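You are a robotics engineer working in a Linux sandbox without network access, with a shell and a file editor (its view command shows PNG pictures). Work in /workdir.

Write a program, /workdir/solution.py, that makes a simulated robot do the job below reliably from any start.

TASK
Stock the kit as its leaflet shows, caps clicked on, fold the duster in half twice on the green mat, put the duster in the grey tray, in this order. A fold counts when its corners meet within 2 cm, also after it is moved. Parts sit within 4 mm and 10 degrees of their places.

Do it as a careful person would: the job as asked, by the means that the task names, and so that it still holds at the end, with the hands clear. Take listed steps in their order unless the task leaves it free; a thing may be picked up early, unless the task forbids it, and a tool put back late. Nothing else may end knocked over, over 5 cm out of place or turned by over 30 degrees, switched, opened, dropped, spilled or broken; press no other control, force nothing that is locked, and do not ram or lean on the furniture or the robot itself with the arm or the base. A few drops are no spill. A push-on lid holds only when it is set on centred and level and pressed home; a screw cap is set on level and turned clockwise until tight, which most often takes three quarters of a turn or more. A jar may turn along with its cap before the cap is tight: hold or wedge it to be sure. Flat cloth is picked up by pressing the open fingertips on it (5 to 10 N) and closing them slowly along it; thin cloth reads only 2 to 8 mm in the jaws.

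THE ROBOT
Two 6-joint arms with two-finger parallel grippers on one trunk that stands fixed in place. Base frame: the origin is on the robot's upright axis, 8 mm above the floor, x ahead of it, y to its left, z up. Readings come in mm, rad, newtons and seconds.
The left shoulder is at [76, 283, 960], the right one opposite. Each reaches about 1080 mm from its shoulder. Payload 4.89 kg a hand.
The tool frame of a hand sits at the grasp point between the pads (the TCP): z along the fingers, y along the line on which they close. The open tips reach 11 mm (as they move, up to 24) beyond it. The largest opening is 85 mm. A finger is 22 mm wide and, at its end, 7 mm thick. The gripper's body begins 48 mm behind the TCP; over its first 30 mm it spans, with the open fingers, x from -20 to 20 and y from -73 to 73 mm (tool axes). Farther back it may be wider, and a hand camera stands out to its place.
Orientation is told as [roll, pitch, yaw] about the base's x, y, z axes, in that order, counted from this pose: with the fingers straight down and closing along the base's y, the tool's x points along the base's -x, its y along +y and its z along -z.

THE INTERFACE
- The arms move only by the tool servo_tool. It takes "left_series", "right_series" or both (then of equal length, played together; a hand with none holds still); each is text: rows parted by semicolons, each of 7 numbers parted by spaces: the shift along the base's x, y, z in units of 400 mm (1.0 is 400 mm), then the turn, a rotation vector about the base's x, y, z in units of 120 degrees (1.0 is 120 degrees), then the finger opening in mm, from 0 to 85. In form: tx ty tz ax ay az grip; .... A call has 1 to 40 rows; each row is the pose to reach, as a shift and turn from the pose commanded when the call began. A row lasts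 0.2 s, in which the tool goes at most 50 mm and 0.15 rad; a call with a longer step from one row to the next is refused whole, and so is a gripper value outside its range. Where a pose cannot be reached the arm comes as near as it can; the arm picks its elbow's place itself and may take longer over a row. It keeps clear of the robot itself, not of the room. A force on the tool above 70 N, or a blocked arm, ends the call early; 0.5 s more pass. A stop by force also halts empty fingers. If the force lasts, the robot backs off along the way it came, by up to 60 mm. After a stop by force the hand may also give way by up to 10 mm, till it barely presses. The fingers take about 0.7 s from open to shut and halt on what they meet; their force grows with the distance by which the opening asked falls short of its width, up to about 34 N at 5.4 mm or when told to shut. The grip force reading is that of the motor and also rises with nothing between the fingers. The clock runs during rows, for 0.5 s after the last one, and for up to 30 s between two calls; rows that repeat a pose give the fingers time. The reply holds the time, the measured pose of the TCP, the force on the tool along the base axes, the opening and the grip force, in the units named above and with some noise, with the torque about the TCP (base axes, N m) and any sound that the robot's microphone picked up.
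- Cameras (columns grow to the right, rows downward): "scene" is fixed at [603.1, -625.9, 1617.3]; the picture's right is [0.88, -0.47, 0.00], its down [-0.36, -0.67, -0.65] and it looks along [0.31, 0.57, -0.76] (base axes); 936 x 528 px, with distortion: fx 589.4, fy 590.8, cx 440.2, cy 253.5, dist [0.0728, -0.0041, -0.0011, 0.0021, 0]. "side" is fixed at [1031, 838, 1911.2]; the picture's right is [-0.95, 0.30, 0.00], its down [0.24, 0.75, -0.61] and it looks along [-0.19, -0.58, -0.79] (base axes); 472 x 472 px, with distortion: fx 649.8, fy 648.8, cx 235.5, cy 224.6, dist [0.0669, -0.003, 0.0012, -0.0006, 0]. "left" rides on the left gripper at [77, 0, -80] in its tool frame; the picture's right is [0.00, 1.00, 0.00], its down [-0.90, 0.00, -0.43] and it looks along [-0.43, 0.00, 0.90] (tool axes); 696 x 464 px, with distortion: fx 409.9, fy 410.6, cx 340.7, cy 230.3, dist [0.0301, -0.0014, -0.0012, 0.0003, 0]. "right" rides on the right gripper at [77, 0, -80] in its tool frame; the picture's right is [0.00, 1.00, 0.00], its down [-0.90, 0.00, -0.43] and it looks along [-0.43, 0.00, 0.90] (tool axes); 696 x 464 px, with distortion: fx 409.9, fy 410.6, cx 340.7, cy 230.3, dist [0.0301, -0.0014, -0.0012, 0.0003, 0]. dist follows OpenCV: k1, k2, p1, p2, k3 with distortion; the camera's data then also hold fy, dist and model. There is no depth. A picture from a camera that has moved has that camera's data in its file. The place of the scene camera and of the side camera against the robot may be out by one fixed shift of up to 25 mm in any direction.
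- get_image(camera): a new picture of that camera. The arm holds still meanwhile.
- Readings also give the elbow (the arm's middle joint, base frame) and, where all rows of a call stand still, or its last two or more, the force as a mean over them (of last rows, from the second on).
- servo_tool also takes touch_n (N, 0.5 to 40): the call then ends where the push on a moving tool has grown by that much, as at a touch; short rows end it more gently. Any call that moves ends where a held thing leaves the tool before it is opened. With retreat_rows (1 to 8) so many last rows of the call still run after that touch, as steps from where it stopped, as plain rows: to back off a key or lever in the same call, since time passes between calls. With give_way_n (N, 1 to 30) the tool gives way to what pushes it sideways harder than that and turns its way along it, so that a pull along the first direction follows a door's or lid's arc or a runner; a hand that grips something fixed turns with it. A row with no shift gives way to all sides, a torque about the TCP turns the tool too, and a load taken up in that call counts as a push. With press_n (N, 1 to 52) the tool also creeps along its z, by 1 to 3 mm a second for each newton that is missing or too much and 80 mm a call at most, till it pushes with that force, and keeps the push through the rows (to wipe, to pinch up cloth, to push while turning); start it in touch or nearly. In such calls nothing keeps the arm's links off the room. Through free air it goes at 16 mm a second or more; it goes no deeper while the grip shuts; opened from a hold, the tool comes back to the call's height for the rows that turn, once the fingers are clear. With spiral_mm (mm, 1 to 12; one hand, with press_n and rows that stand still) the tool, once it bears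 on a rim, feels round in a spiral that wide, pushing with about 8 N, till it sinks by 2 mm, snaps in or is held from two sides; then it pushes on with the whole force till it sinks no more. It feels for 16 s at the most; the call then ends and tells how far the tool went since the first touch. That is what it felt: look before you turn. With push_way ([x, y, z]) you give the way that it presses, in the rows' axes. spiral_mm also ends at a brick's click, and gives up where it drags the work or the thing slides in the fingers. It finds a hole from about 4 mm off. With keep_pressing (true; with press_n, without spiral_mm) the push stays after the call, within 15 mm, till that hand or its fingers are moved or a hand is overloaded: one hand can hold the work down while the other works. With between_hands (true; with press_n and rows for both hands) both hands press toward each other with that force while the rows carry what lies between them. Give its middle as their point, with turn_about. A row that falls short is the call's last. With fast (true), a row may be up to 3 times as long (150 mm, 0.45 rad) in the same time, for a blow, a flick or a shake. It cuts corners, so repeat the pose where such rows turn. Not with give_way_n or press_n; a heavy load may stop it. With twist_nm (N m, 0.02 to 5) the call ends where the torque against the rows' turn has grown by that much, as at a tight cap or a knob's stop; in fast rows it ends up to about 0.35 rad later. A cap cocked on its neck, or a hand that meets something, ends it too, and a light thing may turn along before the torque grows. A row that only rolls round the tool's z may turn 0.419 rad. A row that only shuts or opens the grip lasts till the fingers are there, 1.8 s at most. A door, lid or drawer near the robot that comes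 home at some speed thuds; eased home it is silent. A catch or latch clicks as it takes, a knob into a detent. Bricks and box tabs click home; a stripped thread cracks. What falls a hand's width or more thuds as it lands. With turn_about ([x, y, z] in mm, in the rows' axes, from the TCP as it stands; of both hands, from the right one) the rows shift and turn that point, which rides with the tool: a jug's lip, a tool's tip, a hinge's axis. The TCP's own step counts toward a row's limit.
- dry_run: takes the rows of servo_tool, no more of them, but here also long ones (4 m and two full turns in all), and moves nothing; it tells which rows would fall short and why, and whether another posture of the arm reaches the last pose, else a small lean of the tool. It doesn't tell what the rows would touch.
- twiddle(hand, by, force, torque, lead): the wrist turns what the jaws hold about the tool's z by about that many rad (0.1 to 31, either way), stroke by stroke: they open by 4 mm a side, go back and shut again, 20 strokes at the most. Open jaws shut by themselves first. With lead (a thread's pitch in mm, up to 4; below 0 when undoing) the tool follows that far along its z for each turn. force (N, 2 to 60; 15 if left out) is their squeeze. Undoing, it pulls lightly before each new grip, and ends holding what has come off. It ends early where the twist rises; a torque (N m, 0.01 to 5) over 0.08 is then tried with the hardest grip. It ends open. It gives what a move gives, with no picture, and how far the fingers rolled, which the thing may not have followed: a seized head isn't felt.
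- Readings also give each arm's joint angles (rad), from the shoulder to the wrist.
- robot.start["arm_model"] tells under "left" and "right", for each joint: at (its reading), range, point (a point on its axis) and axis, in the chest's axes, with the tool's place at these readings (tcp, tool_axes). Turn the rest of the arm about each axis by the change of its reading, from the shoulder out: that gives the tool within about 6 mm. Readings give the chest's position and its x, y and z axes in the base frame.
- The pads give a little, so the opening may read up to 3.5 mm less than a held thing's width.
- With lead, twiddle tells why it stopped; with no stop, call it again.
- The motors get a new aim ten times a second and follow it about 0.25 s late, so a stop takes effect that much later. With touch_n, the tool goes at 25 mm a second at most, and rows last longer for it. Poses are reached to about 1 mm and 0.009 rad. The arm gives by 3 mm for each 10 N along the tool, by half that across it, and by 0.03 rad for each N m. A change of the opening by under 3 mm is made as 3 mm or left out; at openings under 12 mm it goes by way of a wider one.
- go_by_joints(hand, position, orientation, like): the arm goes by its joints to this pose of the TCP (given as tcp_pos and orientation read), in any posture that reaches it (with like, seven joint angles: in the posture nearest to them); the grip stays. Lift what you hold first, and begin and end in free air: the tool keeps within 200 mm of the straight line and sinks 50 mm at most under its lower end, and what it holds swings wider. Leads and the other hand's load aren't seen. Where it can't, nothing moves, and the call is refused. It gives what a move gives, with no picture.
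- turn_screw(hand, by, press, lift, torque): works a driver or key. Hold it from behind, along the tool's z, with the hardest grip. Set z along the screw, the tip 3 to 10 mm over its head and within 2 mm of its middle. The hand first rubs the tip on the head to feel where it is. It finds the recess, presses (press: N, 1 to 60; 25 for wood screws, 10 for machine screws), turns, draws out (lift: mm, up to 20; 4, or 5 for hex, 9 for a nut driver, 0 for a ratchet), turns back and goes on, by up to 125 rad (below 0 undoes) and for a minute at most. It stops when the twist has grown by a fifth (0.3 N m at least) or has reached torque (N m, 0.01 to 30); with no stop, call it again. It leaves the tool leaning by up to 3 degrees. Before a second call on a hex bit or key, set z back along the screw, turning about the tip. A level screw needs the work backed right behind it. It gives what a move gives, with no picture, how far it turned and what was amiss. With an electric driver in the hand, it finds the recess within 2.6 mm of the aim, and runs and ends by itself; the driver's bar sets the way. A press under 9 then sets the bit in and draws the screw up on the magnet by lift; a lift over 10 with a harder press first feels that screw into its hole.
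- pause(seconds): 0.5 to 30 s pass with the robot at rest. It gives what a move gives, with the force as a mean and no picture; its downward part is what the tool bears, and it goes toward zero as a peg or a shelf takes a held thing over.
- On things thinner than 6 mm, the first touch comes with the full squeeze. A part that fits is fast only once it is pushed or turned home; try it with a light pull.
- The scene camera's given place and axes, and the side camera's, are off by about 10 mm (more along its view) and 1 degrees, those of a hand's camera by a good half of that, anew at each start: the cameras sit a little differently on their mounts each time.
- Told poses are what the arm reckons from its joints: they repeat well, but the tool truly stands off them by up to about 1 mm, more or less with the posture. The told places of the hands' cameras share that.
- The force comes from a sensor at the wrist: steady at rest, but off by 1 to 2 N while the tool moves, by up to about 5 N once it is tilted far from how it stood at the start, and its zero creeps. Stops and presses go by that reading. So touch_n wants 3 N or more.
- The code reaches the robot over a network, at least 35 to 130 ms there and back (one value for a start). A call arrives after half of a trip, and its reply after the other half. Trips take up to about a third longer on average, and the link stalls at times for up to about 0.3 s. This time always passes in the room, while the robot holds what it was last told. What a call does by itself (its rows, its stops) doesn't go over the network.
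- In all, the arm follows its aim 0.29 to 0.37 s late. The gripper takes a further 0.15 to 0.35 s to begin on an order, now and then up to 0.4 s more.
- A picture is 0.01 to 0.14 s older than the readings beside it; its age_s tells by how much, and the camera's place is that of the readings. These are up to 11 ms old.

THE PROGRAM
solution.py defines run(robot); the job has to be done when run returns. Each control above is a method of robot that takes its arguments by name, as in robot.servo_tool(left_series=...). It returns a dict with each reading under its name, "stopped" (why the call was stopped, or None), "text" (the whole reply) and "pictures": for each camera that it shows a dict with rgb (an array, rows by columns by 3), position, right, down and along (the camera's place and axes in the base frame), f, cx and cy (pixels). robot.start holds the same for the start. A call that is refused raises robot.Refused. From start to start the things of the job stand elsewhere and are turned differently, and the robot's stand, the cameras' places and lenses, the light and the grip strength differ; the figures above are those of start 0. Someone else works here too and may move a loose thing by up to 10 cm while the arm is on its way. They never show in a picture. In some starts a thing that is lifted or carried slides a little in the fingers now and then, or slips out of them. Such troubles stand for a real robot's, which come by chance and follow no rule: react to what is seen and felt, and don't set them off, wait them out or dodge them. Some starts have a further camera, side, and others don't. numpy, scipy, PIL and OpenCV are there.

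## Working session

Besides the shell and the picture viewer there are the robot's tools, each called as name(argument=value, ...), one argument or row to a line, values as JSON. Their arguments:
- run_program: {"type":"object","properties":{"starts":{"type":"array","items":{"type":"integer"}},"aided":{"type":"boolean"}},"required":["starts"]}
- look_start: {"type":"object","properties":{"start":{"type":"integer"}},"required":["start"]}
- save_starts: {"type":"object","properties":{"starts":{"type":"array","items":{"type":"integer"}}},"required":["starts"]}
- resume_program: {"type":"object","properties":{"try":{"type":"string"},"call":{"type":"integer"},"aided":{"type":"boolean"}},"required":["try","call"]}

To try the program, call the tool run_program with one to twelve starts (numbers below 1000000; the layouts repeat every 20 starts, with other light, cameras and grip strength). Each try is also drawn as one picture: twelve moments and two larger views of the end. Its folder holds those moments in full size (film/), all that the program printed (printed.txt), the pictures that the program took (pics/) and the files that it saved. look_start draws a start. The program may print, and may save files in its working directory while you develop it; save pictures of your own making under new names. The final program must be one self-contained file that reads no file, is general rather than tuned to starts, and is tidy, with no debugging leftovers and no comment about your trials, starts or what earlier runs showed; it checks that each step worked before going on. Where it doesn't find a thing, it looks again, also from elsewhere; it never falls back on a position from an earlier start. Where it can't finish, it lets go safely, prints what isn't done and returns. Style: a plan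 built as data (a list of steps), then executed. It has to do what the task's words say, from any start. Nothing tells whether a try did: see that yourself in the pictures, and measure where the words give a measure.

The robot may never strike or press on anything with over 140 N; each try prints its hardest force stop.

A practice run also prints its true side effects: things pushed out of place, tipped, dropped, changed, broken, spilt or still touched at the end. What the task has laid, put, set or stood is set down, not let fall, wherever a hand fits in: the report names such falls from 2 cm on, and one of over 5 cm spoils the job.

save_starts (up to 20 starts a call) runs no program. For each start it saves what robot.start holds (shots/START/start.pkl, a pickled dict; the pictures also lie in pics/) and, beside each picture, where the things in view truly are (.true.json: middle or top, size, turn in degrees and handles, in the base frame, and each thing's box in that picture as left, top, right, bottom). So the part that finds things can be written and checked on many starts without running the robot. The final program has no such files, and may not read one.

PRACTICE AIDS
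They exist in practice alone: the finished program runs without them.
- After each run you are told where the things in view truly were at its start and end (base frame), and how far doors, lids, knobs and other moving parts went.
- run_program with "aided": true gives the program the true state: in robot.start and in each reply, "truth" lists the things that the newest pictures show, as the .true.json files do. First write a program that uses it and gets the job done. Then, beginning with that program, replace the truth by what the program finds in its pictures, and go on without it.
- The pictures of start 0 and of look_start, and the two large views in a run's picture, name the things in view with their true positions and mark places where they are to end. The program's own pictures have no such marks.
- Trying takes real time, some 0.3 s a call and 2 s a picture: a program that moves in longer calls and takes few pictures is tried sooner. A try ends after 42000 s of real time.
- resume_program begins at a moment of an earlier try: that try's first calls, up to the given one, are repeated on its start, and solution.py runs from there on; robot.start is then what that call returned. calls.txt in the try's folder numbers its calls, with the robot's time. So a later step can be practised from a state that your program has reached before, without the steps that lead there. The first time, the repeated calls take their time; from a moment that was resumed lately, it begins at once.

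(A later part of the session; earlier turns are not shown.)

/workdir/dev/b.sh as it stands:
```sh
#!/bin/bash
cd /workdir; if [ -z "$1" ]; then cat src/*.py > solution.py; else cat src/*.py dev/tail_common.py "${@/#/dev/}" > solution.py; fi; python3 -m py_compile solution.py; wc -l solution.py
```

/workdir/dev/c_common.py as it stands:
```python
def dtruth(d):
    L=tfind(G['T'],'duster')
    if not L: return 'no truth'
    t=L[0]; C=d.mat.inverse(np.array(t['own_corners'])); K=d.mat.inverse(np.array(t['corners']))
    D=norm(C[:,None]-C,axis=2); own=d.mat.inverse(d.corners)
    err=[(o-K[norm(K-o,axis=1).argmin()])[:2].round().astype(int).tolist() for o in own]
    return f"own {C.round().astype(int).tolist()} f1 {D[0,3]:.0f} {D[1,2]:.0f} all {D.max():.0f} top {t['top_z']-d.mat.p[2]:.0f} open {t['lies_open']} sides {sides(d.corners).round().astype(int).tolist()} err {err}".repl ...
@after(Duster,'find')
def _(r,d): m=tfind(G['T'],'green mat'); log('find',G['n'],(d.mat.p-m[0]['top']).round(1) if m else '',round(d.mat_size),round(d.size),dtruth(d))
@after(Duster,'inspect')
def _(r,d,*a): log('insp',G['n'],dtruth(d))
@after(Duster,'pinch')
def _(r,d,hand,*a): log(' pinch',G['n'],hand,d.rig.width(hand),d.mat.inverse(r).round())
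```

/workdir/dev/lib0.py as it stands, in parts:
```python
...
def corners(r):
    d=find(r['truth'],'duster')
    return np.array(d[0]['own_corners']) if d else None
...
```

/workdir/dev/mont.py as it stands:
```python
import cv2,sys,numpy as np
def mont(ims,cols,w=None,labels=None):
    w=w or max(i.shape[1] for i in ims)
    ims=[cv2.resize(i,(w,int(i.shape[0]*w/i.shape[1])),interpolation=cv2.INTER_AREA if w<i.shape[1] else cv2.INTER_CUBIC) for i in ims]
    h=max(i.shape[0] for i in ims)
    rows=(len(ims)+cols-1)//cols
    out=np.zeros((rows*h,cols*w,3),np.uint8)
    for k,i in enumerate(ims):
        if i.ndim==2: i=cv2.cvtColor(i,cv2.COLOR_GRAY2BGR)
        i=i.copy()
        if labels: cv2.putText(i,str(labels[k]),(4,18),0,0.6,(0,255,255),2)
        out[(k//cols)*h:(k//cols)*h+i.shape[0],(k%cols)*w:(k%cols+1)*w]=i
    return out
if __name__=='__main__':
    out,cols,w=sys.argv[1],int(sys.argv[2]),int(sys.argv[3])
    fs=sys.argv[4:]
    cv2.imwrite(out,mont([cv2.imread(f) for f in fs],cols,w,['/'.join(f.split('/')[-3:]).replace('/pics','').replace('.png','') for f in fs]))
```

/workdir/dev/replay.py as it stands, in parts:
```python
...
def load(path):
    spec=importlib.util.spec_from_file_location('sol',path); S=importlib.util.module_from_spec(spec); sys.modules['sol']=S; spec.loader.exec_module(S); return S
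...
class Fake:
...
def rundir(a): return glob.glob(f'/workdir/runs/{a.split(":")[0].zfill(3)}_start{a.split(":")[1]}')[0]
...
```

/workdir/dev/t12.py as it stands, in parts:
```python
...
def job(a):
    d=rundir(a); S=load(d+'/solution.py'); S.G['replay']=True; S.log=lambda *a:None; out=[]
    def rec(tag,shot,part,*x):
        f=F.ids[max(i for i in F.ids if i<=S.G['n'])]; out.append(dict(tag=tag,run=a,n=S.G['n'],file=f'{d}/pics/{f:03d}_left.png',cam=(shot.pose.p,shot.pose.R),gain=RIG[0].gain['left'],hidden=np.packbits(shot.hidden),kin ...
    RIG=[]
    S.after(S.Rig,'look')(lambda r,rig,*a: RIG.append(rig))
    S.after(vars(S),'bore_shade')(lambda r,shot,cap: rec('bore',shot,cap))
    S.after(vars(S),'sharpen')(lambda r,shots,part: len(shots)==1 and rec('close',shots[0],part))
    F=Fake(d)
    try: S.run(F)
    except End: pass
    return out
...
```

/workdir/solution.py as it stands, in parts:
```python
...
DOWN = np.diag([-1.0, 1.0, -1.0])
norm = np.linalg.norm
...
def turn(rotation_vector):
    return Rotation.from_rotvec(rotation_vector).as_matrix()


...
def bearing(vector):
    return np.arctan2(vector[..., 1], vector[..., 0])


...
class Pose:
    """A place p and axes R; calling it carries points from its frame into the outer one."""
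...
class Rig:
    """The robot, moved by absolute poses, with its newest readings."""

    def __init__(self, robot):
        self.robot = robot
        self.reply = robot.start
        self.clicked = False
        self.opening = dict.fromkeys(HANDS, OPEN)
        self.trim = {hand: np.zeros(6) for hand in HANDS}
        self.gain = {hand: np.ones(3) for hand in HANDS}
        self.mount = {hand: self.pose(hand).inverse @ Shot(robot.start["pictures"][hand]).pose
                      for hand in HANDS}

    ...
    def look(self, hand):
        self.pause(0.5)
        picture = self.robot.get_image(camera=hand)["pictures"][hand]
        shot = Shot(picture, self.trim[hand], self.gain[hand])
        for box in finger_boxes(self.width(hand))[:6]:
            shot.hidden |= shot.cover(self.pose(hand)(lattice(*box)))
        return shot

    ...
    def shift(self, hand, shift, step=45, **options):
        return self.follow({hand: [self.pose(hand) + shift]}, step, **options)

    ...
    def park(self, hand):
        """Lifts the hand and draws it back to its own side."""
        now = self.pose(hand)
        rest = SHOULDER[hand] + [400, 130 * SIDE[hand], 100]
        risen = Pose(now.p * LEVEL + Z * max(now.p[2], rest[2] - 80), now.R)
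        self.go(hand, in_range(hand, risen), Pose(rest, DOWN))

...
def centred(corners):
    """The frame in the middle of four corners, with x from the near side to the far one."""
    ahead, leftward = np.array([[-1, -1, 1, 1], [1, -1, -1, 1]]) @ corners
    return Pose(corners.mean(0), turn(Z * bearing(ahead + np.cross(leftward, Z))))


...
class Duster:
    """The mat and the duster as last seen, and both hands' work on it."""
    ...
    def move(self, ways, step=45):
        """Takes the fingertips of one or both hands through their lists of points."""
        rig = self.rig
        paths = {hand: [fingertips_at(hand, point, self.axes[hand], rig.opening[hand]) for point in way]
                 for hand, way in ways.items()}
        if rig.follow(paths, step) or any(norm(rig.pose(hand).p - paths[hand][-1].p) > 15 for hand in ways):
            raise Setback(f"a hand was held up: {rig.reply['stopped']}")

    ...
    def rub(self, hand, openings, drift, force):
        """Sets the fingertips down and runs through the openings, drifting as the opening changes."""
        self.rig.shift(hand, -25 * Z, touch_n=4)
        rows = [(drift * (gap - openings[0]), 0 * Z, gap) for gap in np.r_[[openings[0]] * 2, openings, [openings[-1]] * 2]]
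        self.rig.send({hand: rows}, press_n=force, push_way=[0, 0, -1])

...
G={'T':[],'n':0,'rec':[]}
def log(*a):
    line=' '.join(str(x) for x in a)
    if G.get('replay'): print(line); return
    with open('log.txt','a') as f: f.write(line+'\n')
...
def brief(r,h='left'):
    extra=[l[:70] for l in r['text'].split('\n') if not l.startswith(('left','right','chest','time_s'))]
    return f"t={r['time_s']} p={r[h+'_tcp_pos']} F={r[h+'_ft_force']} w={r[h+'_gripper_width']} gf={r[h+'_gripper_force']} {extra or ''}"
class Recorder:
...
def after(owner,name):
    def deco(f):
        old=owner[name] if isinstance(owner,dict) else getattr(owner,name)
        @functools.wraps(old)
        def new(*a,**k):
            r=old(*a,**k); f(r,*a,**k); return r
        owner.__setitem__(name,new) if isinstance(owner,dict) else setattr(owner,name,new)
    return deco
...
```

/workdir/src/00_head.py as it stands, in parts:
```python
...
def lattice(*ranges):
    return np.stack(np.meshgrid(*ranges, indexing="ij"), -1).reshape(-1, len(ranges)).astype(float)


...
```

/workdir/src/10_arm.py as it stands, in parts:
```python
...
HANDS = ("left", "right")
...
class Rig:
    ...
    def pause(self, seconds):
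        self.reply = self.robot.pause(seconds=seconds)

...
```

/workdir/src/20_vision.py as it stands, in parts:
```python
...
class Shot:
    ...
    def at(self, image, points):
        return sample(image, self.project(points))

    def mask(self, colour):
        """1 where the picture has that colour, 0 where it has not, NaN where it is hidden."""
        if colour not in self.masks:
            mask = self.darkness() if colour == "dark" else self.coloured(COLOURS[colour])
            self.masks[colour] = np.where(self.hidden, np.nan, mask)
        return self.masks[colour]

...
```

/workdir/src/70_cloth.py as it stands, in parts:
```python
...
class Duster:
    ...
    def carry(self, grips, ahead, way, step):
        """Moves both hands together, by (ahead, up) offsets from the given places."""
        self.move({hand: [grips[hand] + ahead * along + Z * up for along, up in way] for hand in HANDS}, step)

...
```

View /tmp/m.png

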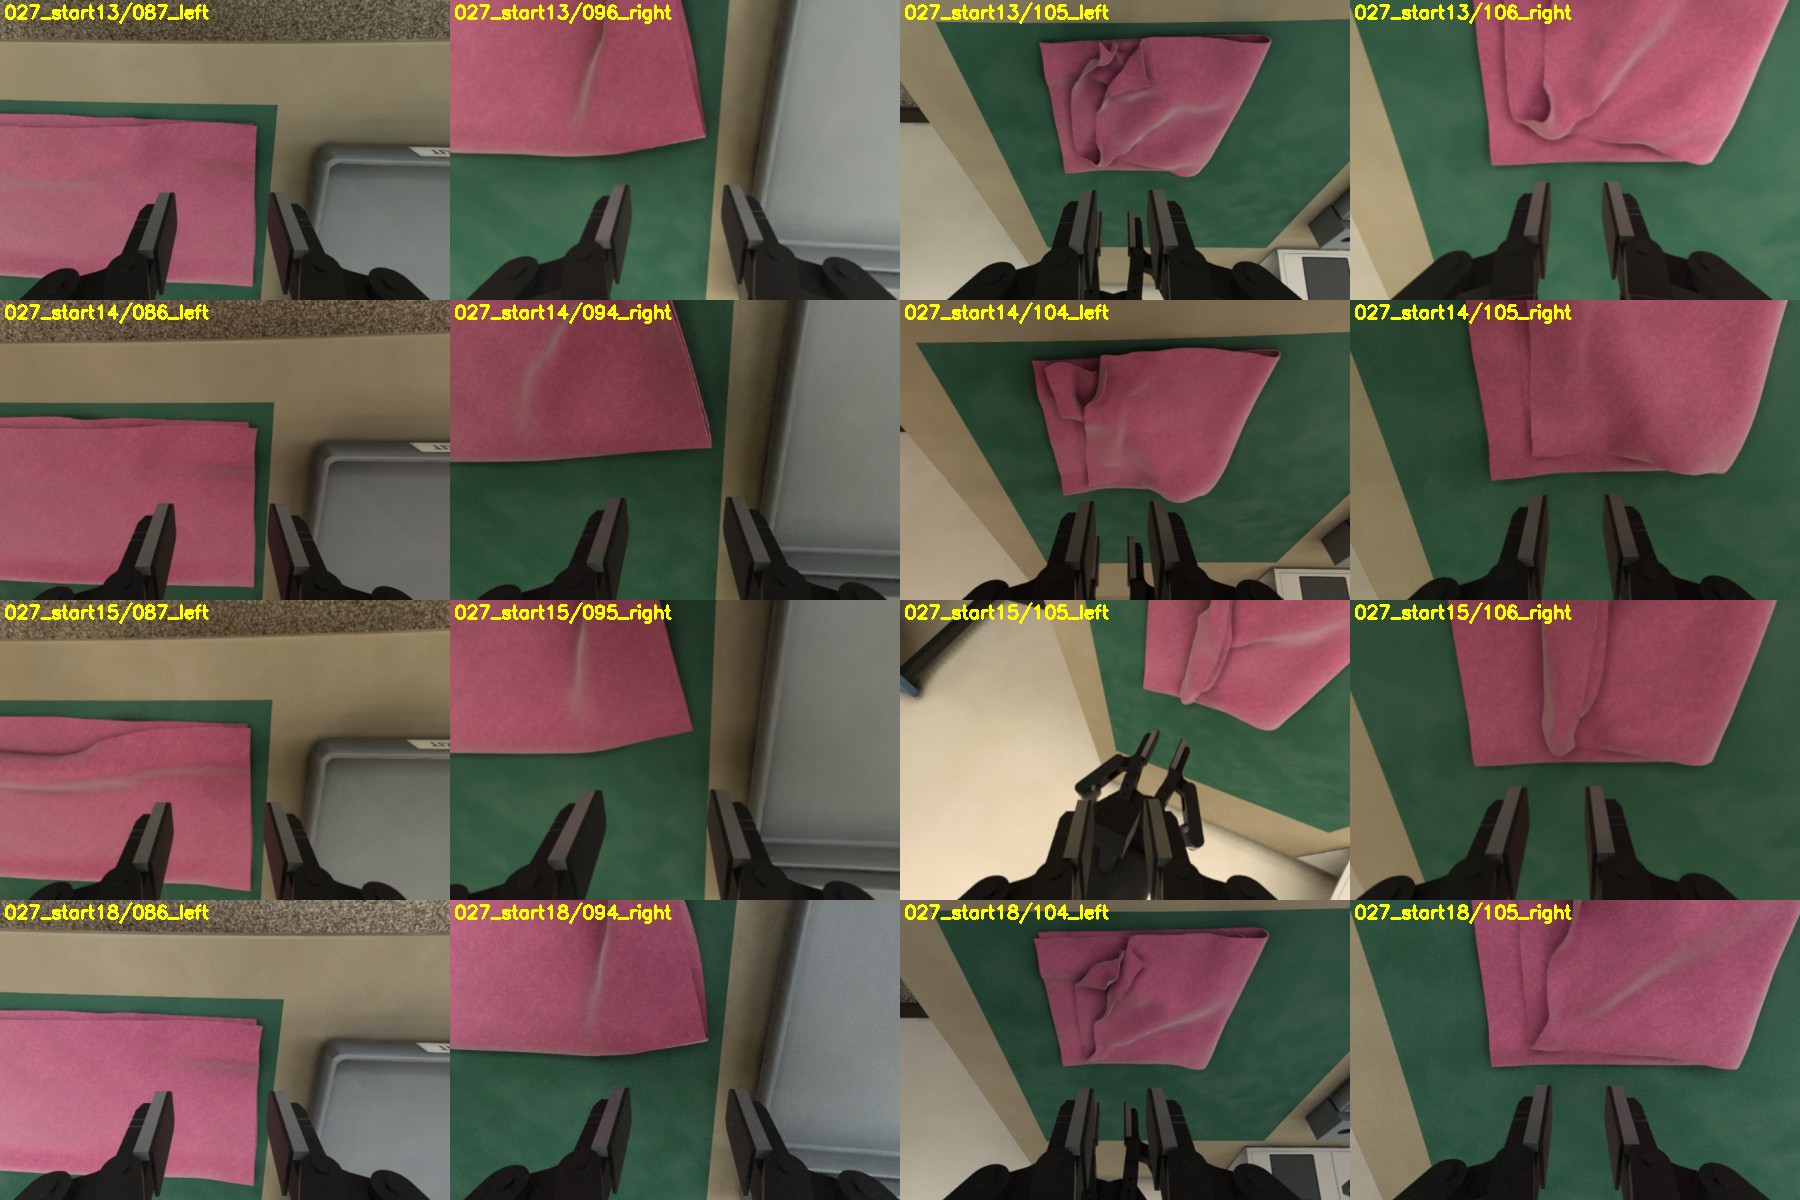

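```bash
cd /workdir && cat > dev/state.py <<'E'
"""state.py RUN:START:CALL ... -> dev/st.py with rig/duster state at those calls"""
import sys; from replay import *
out={}
for job in sys.argv[1:]:
    d=rundir(job); n=int(job.split(':')[2]); S=load(d+'/solution.py'); S.G['replay']=True; S.log=lambda *a:None
    box={}
    S.after(S.Duster,'__init__')(lambda r,dd,rig,kit,*a: box.update(d=dd,kit=kit))
    f=Fake(d,n)
    try: S.run(f)
    except End: pass
    D=box['d']; r=D.rig; L=lambda a:np.round(a,5).tolist(); P=lambda p:(L(p.p),L(S.Rotation.from_matrix(p.R).as_rotvec()))
    out[job]=dict(key=L(r.reply['right_tcp_pos']),mat=P(D.mat),kit=P(box['kit']),corners=L(D.corners),size=L(D.size),trim={h:L(v) for h,v in r.trim.items()},gain={h:L(v) for h,v in r.gain.items()},mount={h:P(v) for h,v in r.mount.items()},opening={h:float(v) for h,v in r.opening.items()})
open('/workdir/dev/st.py','w').write('STATES='+repr(out)+'''
def resume(robot):
    s=min(STATES.values(),key=lambda s:norm(np.subtract(s['key'],robot.start['right_tcp_pos']))); P=lambda a:Pose(np.array(a[0]),turn(a[1]))
    rig=Rig.__new__(Rig); rig.robot=robot; rig.reply=robot.start; rig.clicked=False; rig.opening=s['opening']
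    rig.trim={h:np.array(v) for h,v in s['trim'].items()}; rig.gain={h:np.array(v) for h,v in s['gain'].items()}; rig.mount={h:P(v) for h,v in s['mount'].items()}
    d=Duster(rig,P(s['mat'])); d.corners=np.array(s['corners']); d.size=s['size']; d.mat_size=412
    return rig,d,P(s['kit'])
''')
E
cd dev && python3 state.py 27:13:64 27:14:64 27:15:64 27:18:64 && cat > c2.py <<'E'
def run(robot):
    robot=Recorder(robot); rig,d,kit=resume(robot)
    rig.park('right'); ahead,left,_=centred(d.corners).R.T; m=d.corners[:2].mean(0)
    for y,force,lean,inset in ((120,7,0.38,8),(40,20,0.0,9),(-40,40,0,9),(-120,20,0.38,8)):
        rig.opening['left']=36; d.axes['left']=turn(-left*lean)@turn(Z*bearing(ahead))@DOWN
        P=m+left*y+ahead*inset
        d.move({'left':[P+80*Z,P+14*Z]}); rig.look('left')
        d.rub('left',np.arange(36,-1,-4),0*Z,force); log(y,force,brief(rig.reply))
        d.move({'left':[P+20*Z]}); rig.look('left')
        d.rub('left',np.r_[0,12:37:4],0*Z,4)
        rig.shift('left',50*Z)
E
./b.sh c_common.py st.py c2.py
```

```text
1485 solution.py
```

resume_program(
  try="027_start14",
  call=64,
  aided=true,
)

```text
start 14: the program crashed; ended at 181 s after 29 calls; force stops 0; side effects: kit cloth is still touched; picture: runs/028_start14/film.png
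truly, at the start (base frame, mm): contact cleaner bottle middle [538.0, 260.0, 780.0], turned 92.0 degrees; screen cleaner bottle middle [615.0, 291.0, 780.0], turned -157.0 degrees; swab tube middle [932.0, 198.0, 780.0], turned -75.0 degrees; soft brush middle [700.0, 261.0, 798.0], turned -134.0 degrees; brass brush middle [744.0, 220.0, 798.0], turned -134.0 degrees; contact pen middle [787.0, 179.0, 795.0], turned -134.0 degrees; bottle cap middle [859.0, 192.0, 749.0], turned -73.0 degrees; bottle cap middle [627.0, 356.0, 749.0], turned -21.0 degrees; bottle cap middle [497.0, 128.0, 749.0], turned 77.0 degrees; pen cap middle [739.0, 336.0, 749.0], turned -98.0 degrees; duster middle [607.0, -305.0, 743.0], its own corners [[459.0, -125.0, 742.0], [419.0, -450.0, 742.0], [753.0, -479.0, 742.0], [788.0, -179.0, 742.0]], 96% lying open; green mat top [599.0, -330.0, 741.0], turned -105.0 degrees; grey tray top [628.0, 35.0, 744.0], turned -105.0 degrees; brush holder middle [744.0, 220.0, 754.0], turned -134.0 degrees; small microphone middle [754.0, 431.0, 755.0], turned -103.0 degrees; small microphone middle [646.0, 459.0, 755.0], turned -108.0 degrees
truly, at the end (base frame, mm): contact cleaner bottle middle [538.0, 260.0, 780.0], turned 92.0 degrees; screen cleaner bottle middle [615.0, 291.0, 780.0], turned -157.0 degrees; swab tube middle [932.0, 198.0, 780.0], turned -75.0 degrees; soft brush middle [700.0, 261.0, 798.0], turned -134.0 degrees; brass brush middle [744.0, 220.0, 798.0], turned -134.0 degrees; contact pen middle [787.0, 179.0, 795.0], turned -134.0 degrees; bottle cap middle [859.0, 192.0, 749.0], turned -73.0 degrees; bottle cap middle [627.0, 356.0, 749.0], turned -21.0 degrees; bottle cap middle [497.0, 128.0, 749.0], turned 77.0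 degrees; pen cap middle [739.0, 336.0, 749.0], turned -98.0 degrees; duster middle [488.0, -256.0, 744.0], its own corners [[453.0, -90.0, 743.0], [370.0, -354.0, 741.0], [375.0, -400.0, 743.0], [456.0, -93.0, 742.0]], 48% lying open; green mat top [599.0, -330.0, 741.0], turned -105.0 degrees; grey tray top [628.0, 35.0, 744.0], turned -105.0 degrees; cleaning kit middle [659.0, 27.0, 760.0], turned -105.0 degrees
Traceback (most recent call last):
  File "solution.py", line 1483, in run
    d.move({'left':[P+20*Z]}); rig.look('left')
    ~~~~~~^^^^^^^^^^^^^^^^^^^
  File "solution.py", line 1290, in move
    raise Setback(f"a hand was held up: {rig.reply['stopped']}")
<run_path>.Setback: a hand was held up: None
```

```bash
cd /workdir && cat runs/028*/log.txt; python3 dev/mont.py /tmp/m.png 3 520 $(ls runs/028*/pics/*.png | tail -6)
```

```text
120 7 t=146.5 p=[454.8, -133.1, 769.0] F=[0.2, -0.3, 6.0] w=3.1 gf=42.0 
40 20 t=164.0 p=[442.8, -213.3, 767.4] F=[-1.0, -0.5, 19.9] w=2.4 gf=41.9 
-40 40 t=180.4 p=[420.2, -293.3, 767.3] F=[-2.3, -1.6, 40.5] w=1.9 gf=41.7 
```

View /tmp/m.png

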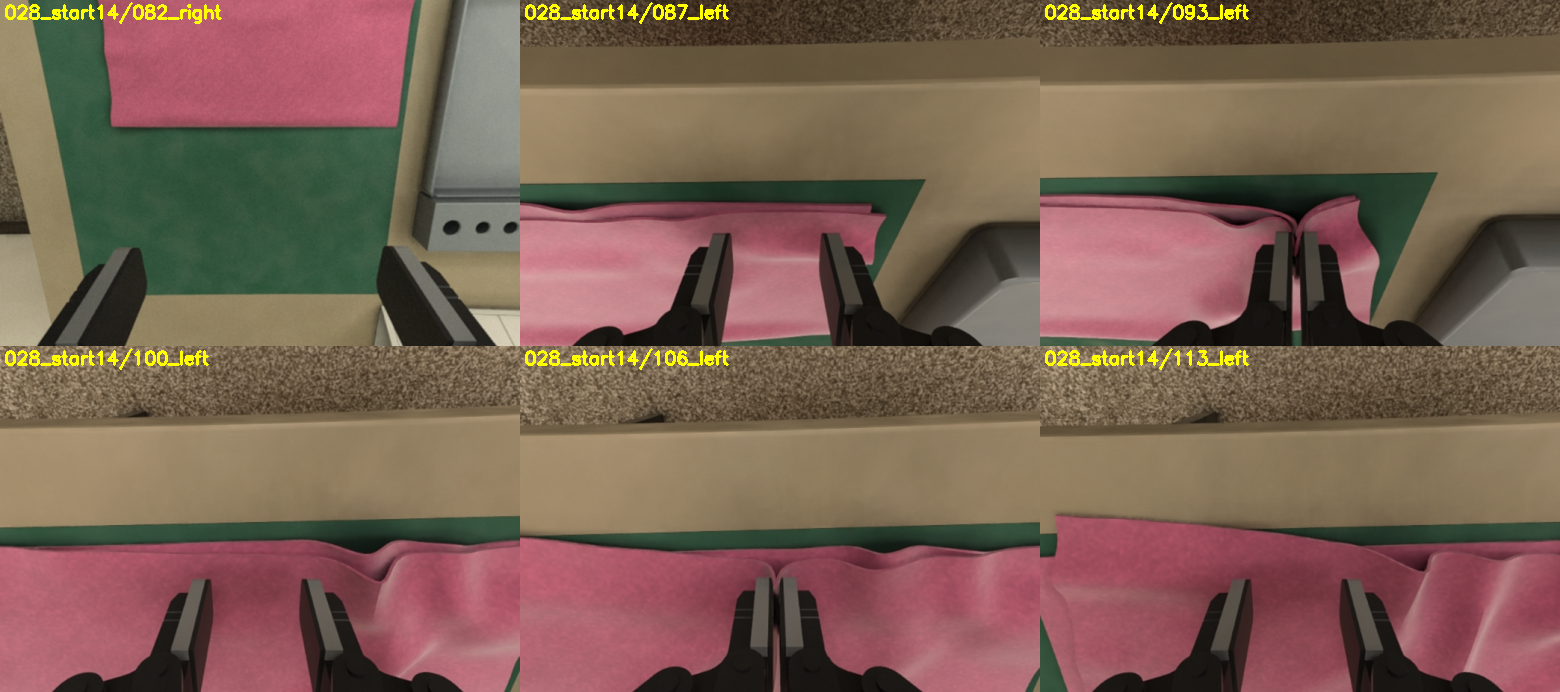

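```bash
cd /workdir/dev && cat > c2.py <<'E'
def edge_near(shot,guess,outward):
    steps=np.arange(-30,30,0.25); band=lattice(steps,np.arange(-24,25,3))@[outward,np.cross(Z,outward)]
    pink=shot.at(shot.mask('pink'),guess+band+2*Z).reshape(len(steps),-1)>0.5
    e=steps[0]+0.25*pink.sum(0); log('edge',e)
    return guess+outward*np.median(e)
def run(robot):
  robot=Recorder(robot); rig,d,kit=resume(robot)
  try:
    rig.park('right'); ahead,left,_=centred(d.corners).R.T; near=d.corners[:2].mean(0)-3*left; far=d.corners[2:].mean(0)-3*left
    A=turn(Z*bearing(ahead))@DOWN; rig.opening=dict.fromkeys(HANDS,36)
    d.axes={'left':turn(left*0.15)@A,'right':A}
    d.move({'left':[near+40*ahead+60*Z]}); near=edge_near(rig.look('left'),near,-ahead)
    d.axes['left']=turn(-left*0.38)@A
    if STROKE:
        d.move({'left':[near+ahead*22+14*Z]}); rig.shift('left',-25*Z,touch_n=4); rig.shift('left',ahead*STROKE,step=2,press_n=4,push_way=[0,0,-1]); rig.shift('left',14*Z)
    near=near+ahead*9
    d.move({'left':[near+14*Z]}); rig.look('left'); log(dtruth(d)[:90])
    d.rub('left',np.arange(36,-1,-4),0*Z,7); log(brief(rig.reply)); d.move({'left':[near+5*Z]})
    d.move({'right':[far+40*ahead+70*Z]}); far=edge_near(rig.look('right'),far,ahead)-ahead*9
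    d.move({'right':[far+16*Z]}); d.rub('right',np.arange(36,-1,-4),0*Z,7); log(brief(rig.reply,'right'))
    grips={'left':near,'right':far}
    d.carry(grips,left,[(0,50)],12); rig.look('left'); rig.look('right')
    d.carry(grips,left,[(0,170),(-20,170)],12); rig.pause(1); rig.look('left'); robot.get_image(camera='scene'); log(dtruth(d)[:90])
    d.carry(grips,left,[(-20,150),(-10,138),(20,120),(80,62),(118,14),(120,8)],10); log(dtruth(d)[:90]); rig.look('left')
    rig.opening=dict.fromkeys(HANDS,30)
    d.carry(grips,left,[(128,8)]*3+[(128,80)],30); rig.look('left'); rig.look('right'); log(dtruth(d)[:90])
  except Exception: log(traceback.format_exc()[-300:])
STROKE=0
E
./b.sh c_common.py st.py c2.py
```

```text
1502 solution.py
```

resume_program(
  try="027_start13",
  call=64,
  aided=true,
)

```text
start 13: the program ran to its end; ended at 192 s after 34 calls; force stops 0; side effects: none; picture: runs/029_start13/film.png
truly, at the start (base frame, mm): contact cleaner bottle middle [957.0, 414.0, 766.0], turned 115.0 degrees; screen cleaner bottle middle [807.0, 367.0, 766.0], turned -23.0 degrees; swab tube middle [1098.0, 319.0, 766.0], turned -154.0 degrees; soft brush middle [945.0, 252.0, 784.0], turned -97.0 degrees; brass brush middle [1004.0, 245.0, 784.0], turned -97.0 degrees; contact pen middle [1064.0, 237.0, 781.0], turned -97.0 degrees; bottle cap middle [914.0, 328.0, 735.0], turned 20.0 degrees; bottle cap middle [781.0, 437.0, 735.0], turned 105.0 degrees; bottle cap middle [789.0, 284.0, 735.0], turned -23.0 degrees; pen cap middle [1016.0, 309.0, 735.0], turned -173.0 degrees; duster middle [845.0, -266.0, 728.0], its own corners [[677.0, -105.0, 728.0], [675.0, -432.0, 727.0], [1011.0, -421.0, 728.0], [1010.0, -119.0,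 727.0]], 97% lying open; green mat top [846.0, -266.0, 727.0], turned -100.0 degrees; grey tray top [846.0, 100.0, 730.0], turned -100.0 degrees; small microphone middle [831.0, 525.0, 741.0], turned -103.0 degrees; spare battery pack middle [837.0, 645.0, 769.0], turned -100.0 degrees
truly, at the end (base frame, mm): contact cleaner bottle middle [957.0, 414.0, 766.0], turned 115.0 degrees; screen cleaner bottle middle [807.0, 367.0, 766.0], turned -23.0 degrees; swab tube middle [1098.0, 319.0, 766.0], turned -154.0 degrees; soft brush middle [945.0, 252.0, 784.0], turned -97.0 degrees; brass brush middle [1004.0, 245.0, 784.0], turned -97.0 degrees; contact pen middle [1064.0, 237.0, 781.0], turned -97.0 degrees; bottle cap middle [914.0, 328.0, 735.0], turned 20.0 degrees; bottle cap middle [781.0, 437.0, 735.0], turned 105.0 degrees; bottle cap middle [789.0, 284.0, 735.0], turned -23.0 degrees; pen cap middle [1016.0, 309.0, 735.0], turned -173.0 degrees; duster middle [749.0, -155.0, 733.0], its own corners [[662.0, -204.0, 727.0], [658.0, -228.0, 727.0], [655.0, -212.0, 730.0], [655.0, -205.0, 729.0]], 26% lying open; green mat top [846.0, -266.0, 727.0], turned -100.0 degrees; grey tray top [846.0, 100.0, 730.0], turned -100.0 degrees; cleaning kit middle [877.0, 94.0, 746.0], turned -100.0 degrees; brush holder middle [1004.0, 245.0, 740.0], turned -97.0 degrees; cleaning kit leaflet middle [1221.0, 108.0, 859.0], turned -101.0 degrees
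```

```bash
cd /workdir/dev && sed -i 's/^STROKE=0/STROKE=9/' c2.py && ./b.sh c_common.py st.py c2.py
```

```text
1502 solution.py
```

resume_program(
  try="027_start14",
  call=64,
  aided=true,
)

```text
start 14: the program ran to its end; ended at 192 s after 38 calls; force stops 0; side effects: none; picture: runs/030_start14/film.png
truly, at the start (base frame, mm): contact cleaner bottle middle [538.0, 260.0, 780.0], turned 92.0 degrees; screen cleaner bottle middle [615.0, 291.0, 780.0], turned -157.0 degrees; swab tube middle [932.0, 198.0, 780.0], turned -75.0 degrees; soft brush middle [700.0, 261.0, 798.0], turned -134.0 degrees; brass brush middle [744.0, 220.0, 798.0], turned -134.0 degrees; contact pen middle [787.0, 179.0, 795.0], turned -134.0 degrees; bottle cap middle [859.0, 192.0, 749.0], turned -73.0 degrees; bottle cap middle [627.0, 356.0, 749.0], turned -21.0 degrees; bottle cap middle [497.0, 128.0, 749.0], turned 77.0 degrees; pen cap middle [739.0, 336.0, 749.0], turned -98.0 degrees; duster middle [607.0, -305.0, 743.0], its own corners [[459.0, -125.0, 742.0], [419.0, -450.0, 742.0], [753.0, -479.0, 742.0], [788.0, -179.0, 742.0]], 96% lying open; green mat top [599.0, -330.0, 741.0], turned -105.0 degrees; grey tray top [628.0, 35.0, 744.0], turned -105.0 degrees; brush holder middle [744.0, 220.0, 754.0], turned -134.0 degrees; small microphone middle [754.0, 431.0, 755.0], turned -103.0 degrees; small microphone middle [646.0, 459.0, 755.0], turned -108.0 degrees
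truly, at the end (base frame, mm): contact cleaner bottle middle [538.0, 260.0, 780.0], turned 92.0 degrees; screen cleaner bottle middle [615.0, 291.0, 780.0], turned -157.0 degrees; swab tube middle [932.0, 198.0, 780.0], turned -75.0 degrees; soft brush middle [700.0, 261.0, 798.0], turned -134.0 degrees; brass brush middle [744.0, 220.0, 798.0], turned -134.0 degrees; contact pen middle [787.0, 179.0, 795.0], turned -134.0 degrees; bottle cap middle [859.0, 192.0, 749.0], turned -73.0 degrees; bottle cap middle [627.0, 356.0, 749.0], turned -21.0 degrees; bottle cap middle [497.0, 128.0, 749.0], turned 77.0 degrees; pen cap middle [739.0, 336.0, 749.0], turned -98.0 degrees; duster middle [508.0, -225.0, 747.0], its own corners [[421.0, -267.0, 742.0], [413.0, -277.0, 745.0], [409.0, -274.0, 746.0], [413.0, -267.0, 742.0]], 25% lying open; green mat top [599.0, -330.0, 741.0], turned -105.0 degrees; grey tray top [628.0, 35.0, 744.0], turned -105.0 degrees; cleaning kit middle [659.0, 27.0, 760.0], turned -105.0 degrees; brush holder middle [744.0, 220.0, 754.0], turned -134.0 degrees; cleaning kit leaflet middle [1023.0, -9.0, 873.0], turned -106.0 degrees
```

```bash
cd /workdir && ls -d runs/029* runs/030*; cat runs/029*/log.txt runs/030*/log.txt; python3 dev/mont.py /tmp/m.png 4 450 $(ls runs/029*/pics/*.png | tail -9 | sed 2d) $(ls runs/030*/pics/*.png | tail -9 | sed 2d)
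```

```text
runs/029_start13
runs/030_start14
edge [4.5  4.5  4.5  4.5  4.5  4.5  4.5  4.5  4.5  4.5  4.5  4.5  4.   4.   4.   3.75 3.75]
own [[-193,196,5],[-193,-131,4],[-192,-133,2],[-194,193,2]] f1 4 3 all 329 top 13 open 0.5
t=152.4 p=[655.2, -199.7, 753.3] F=[-0.8, 4.2, 7.7] w=3.8 gf=31.0 
edge [2.   2.   2.25 2.25 2.25 2.25 2.25 2.25 2.25 2.25 2.25 2.25 2.25 2.25 2.25 2.   2.  ]
t=169.5 p=[813.2, -231.3, 752.1] F=[0.8, -0.6, 7.6] w=7.7 gf=15.4 
own [[-185,16,13],[-183,1,13],[-191,2,11],[-192,14,11]] f1 7 8 all 16 top 184 open 0.07 si
own [[-187,25,2],[-185,-1,2],[-192,13,5],[-193,20,4]] f1 8 16 all 25 top 29 open 0.25 side
own [[-189,28,2],[-189,4,2],[-195,19,5],[-196,26,4]] f1 7 17 all 24 top 30 open 0.26 sides
edge [8.   8.   8.   7.5  7.5  7.5  7.25 7.   7.   6.75 6.75 6.75 6.25 6.25 6.   6.   5.5 ]
own [[-192,199,4],[-194,-130,4],[-194,-130,2],[-195,194,2]] f1 7 2 all 329 top 12 open 0.5
t=154.0 p=[415.1, -248.4, 768.2] F=[0.9, 0.2, 5.5] w=2.9 gf=41.3 
edge [3.   3.25 3.25 3.25 3.   3.   3.   3.   3.   3.   2.75 2.75 2.75 2.75 2.75 2.5  2.5 ]
t=171.6 p=[568.3, -296.0, 767.2] F=[-4.4, -2.2, 15.0] w=7.2 gf=14.2 
own [[-186,20,12],[-186,6,13],[-199,11,11],[-196,18,11]] f1 10 14 all 16 top 182 open 0.07
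own [[-187,17,2],[-191,5,6],[-196,7,6],[-195,15,2]] f1 8 5 all 14 top 24 open 0.24 sides [
own [[-187,17,2],[-192,5,5],[-197,7,6],[-195,15,2]] f1 8 5 all 14 top 23 open 0.25 sides [
```

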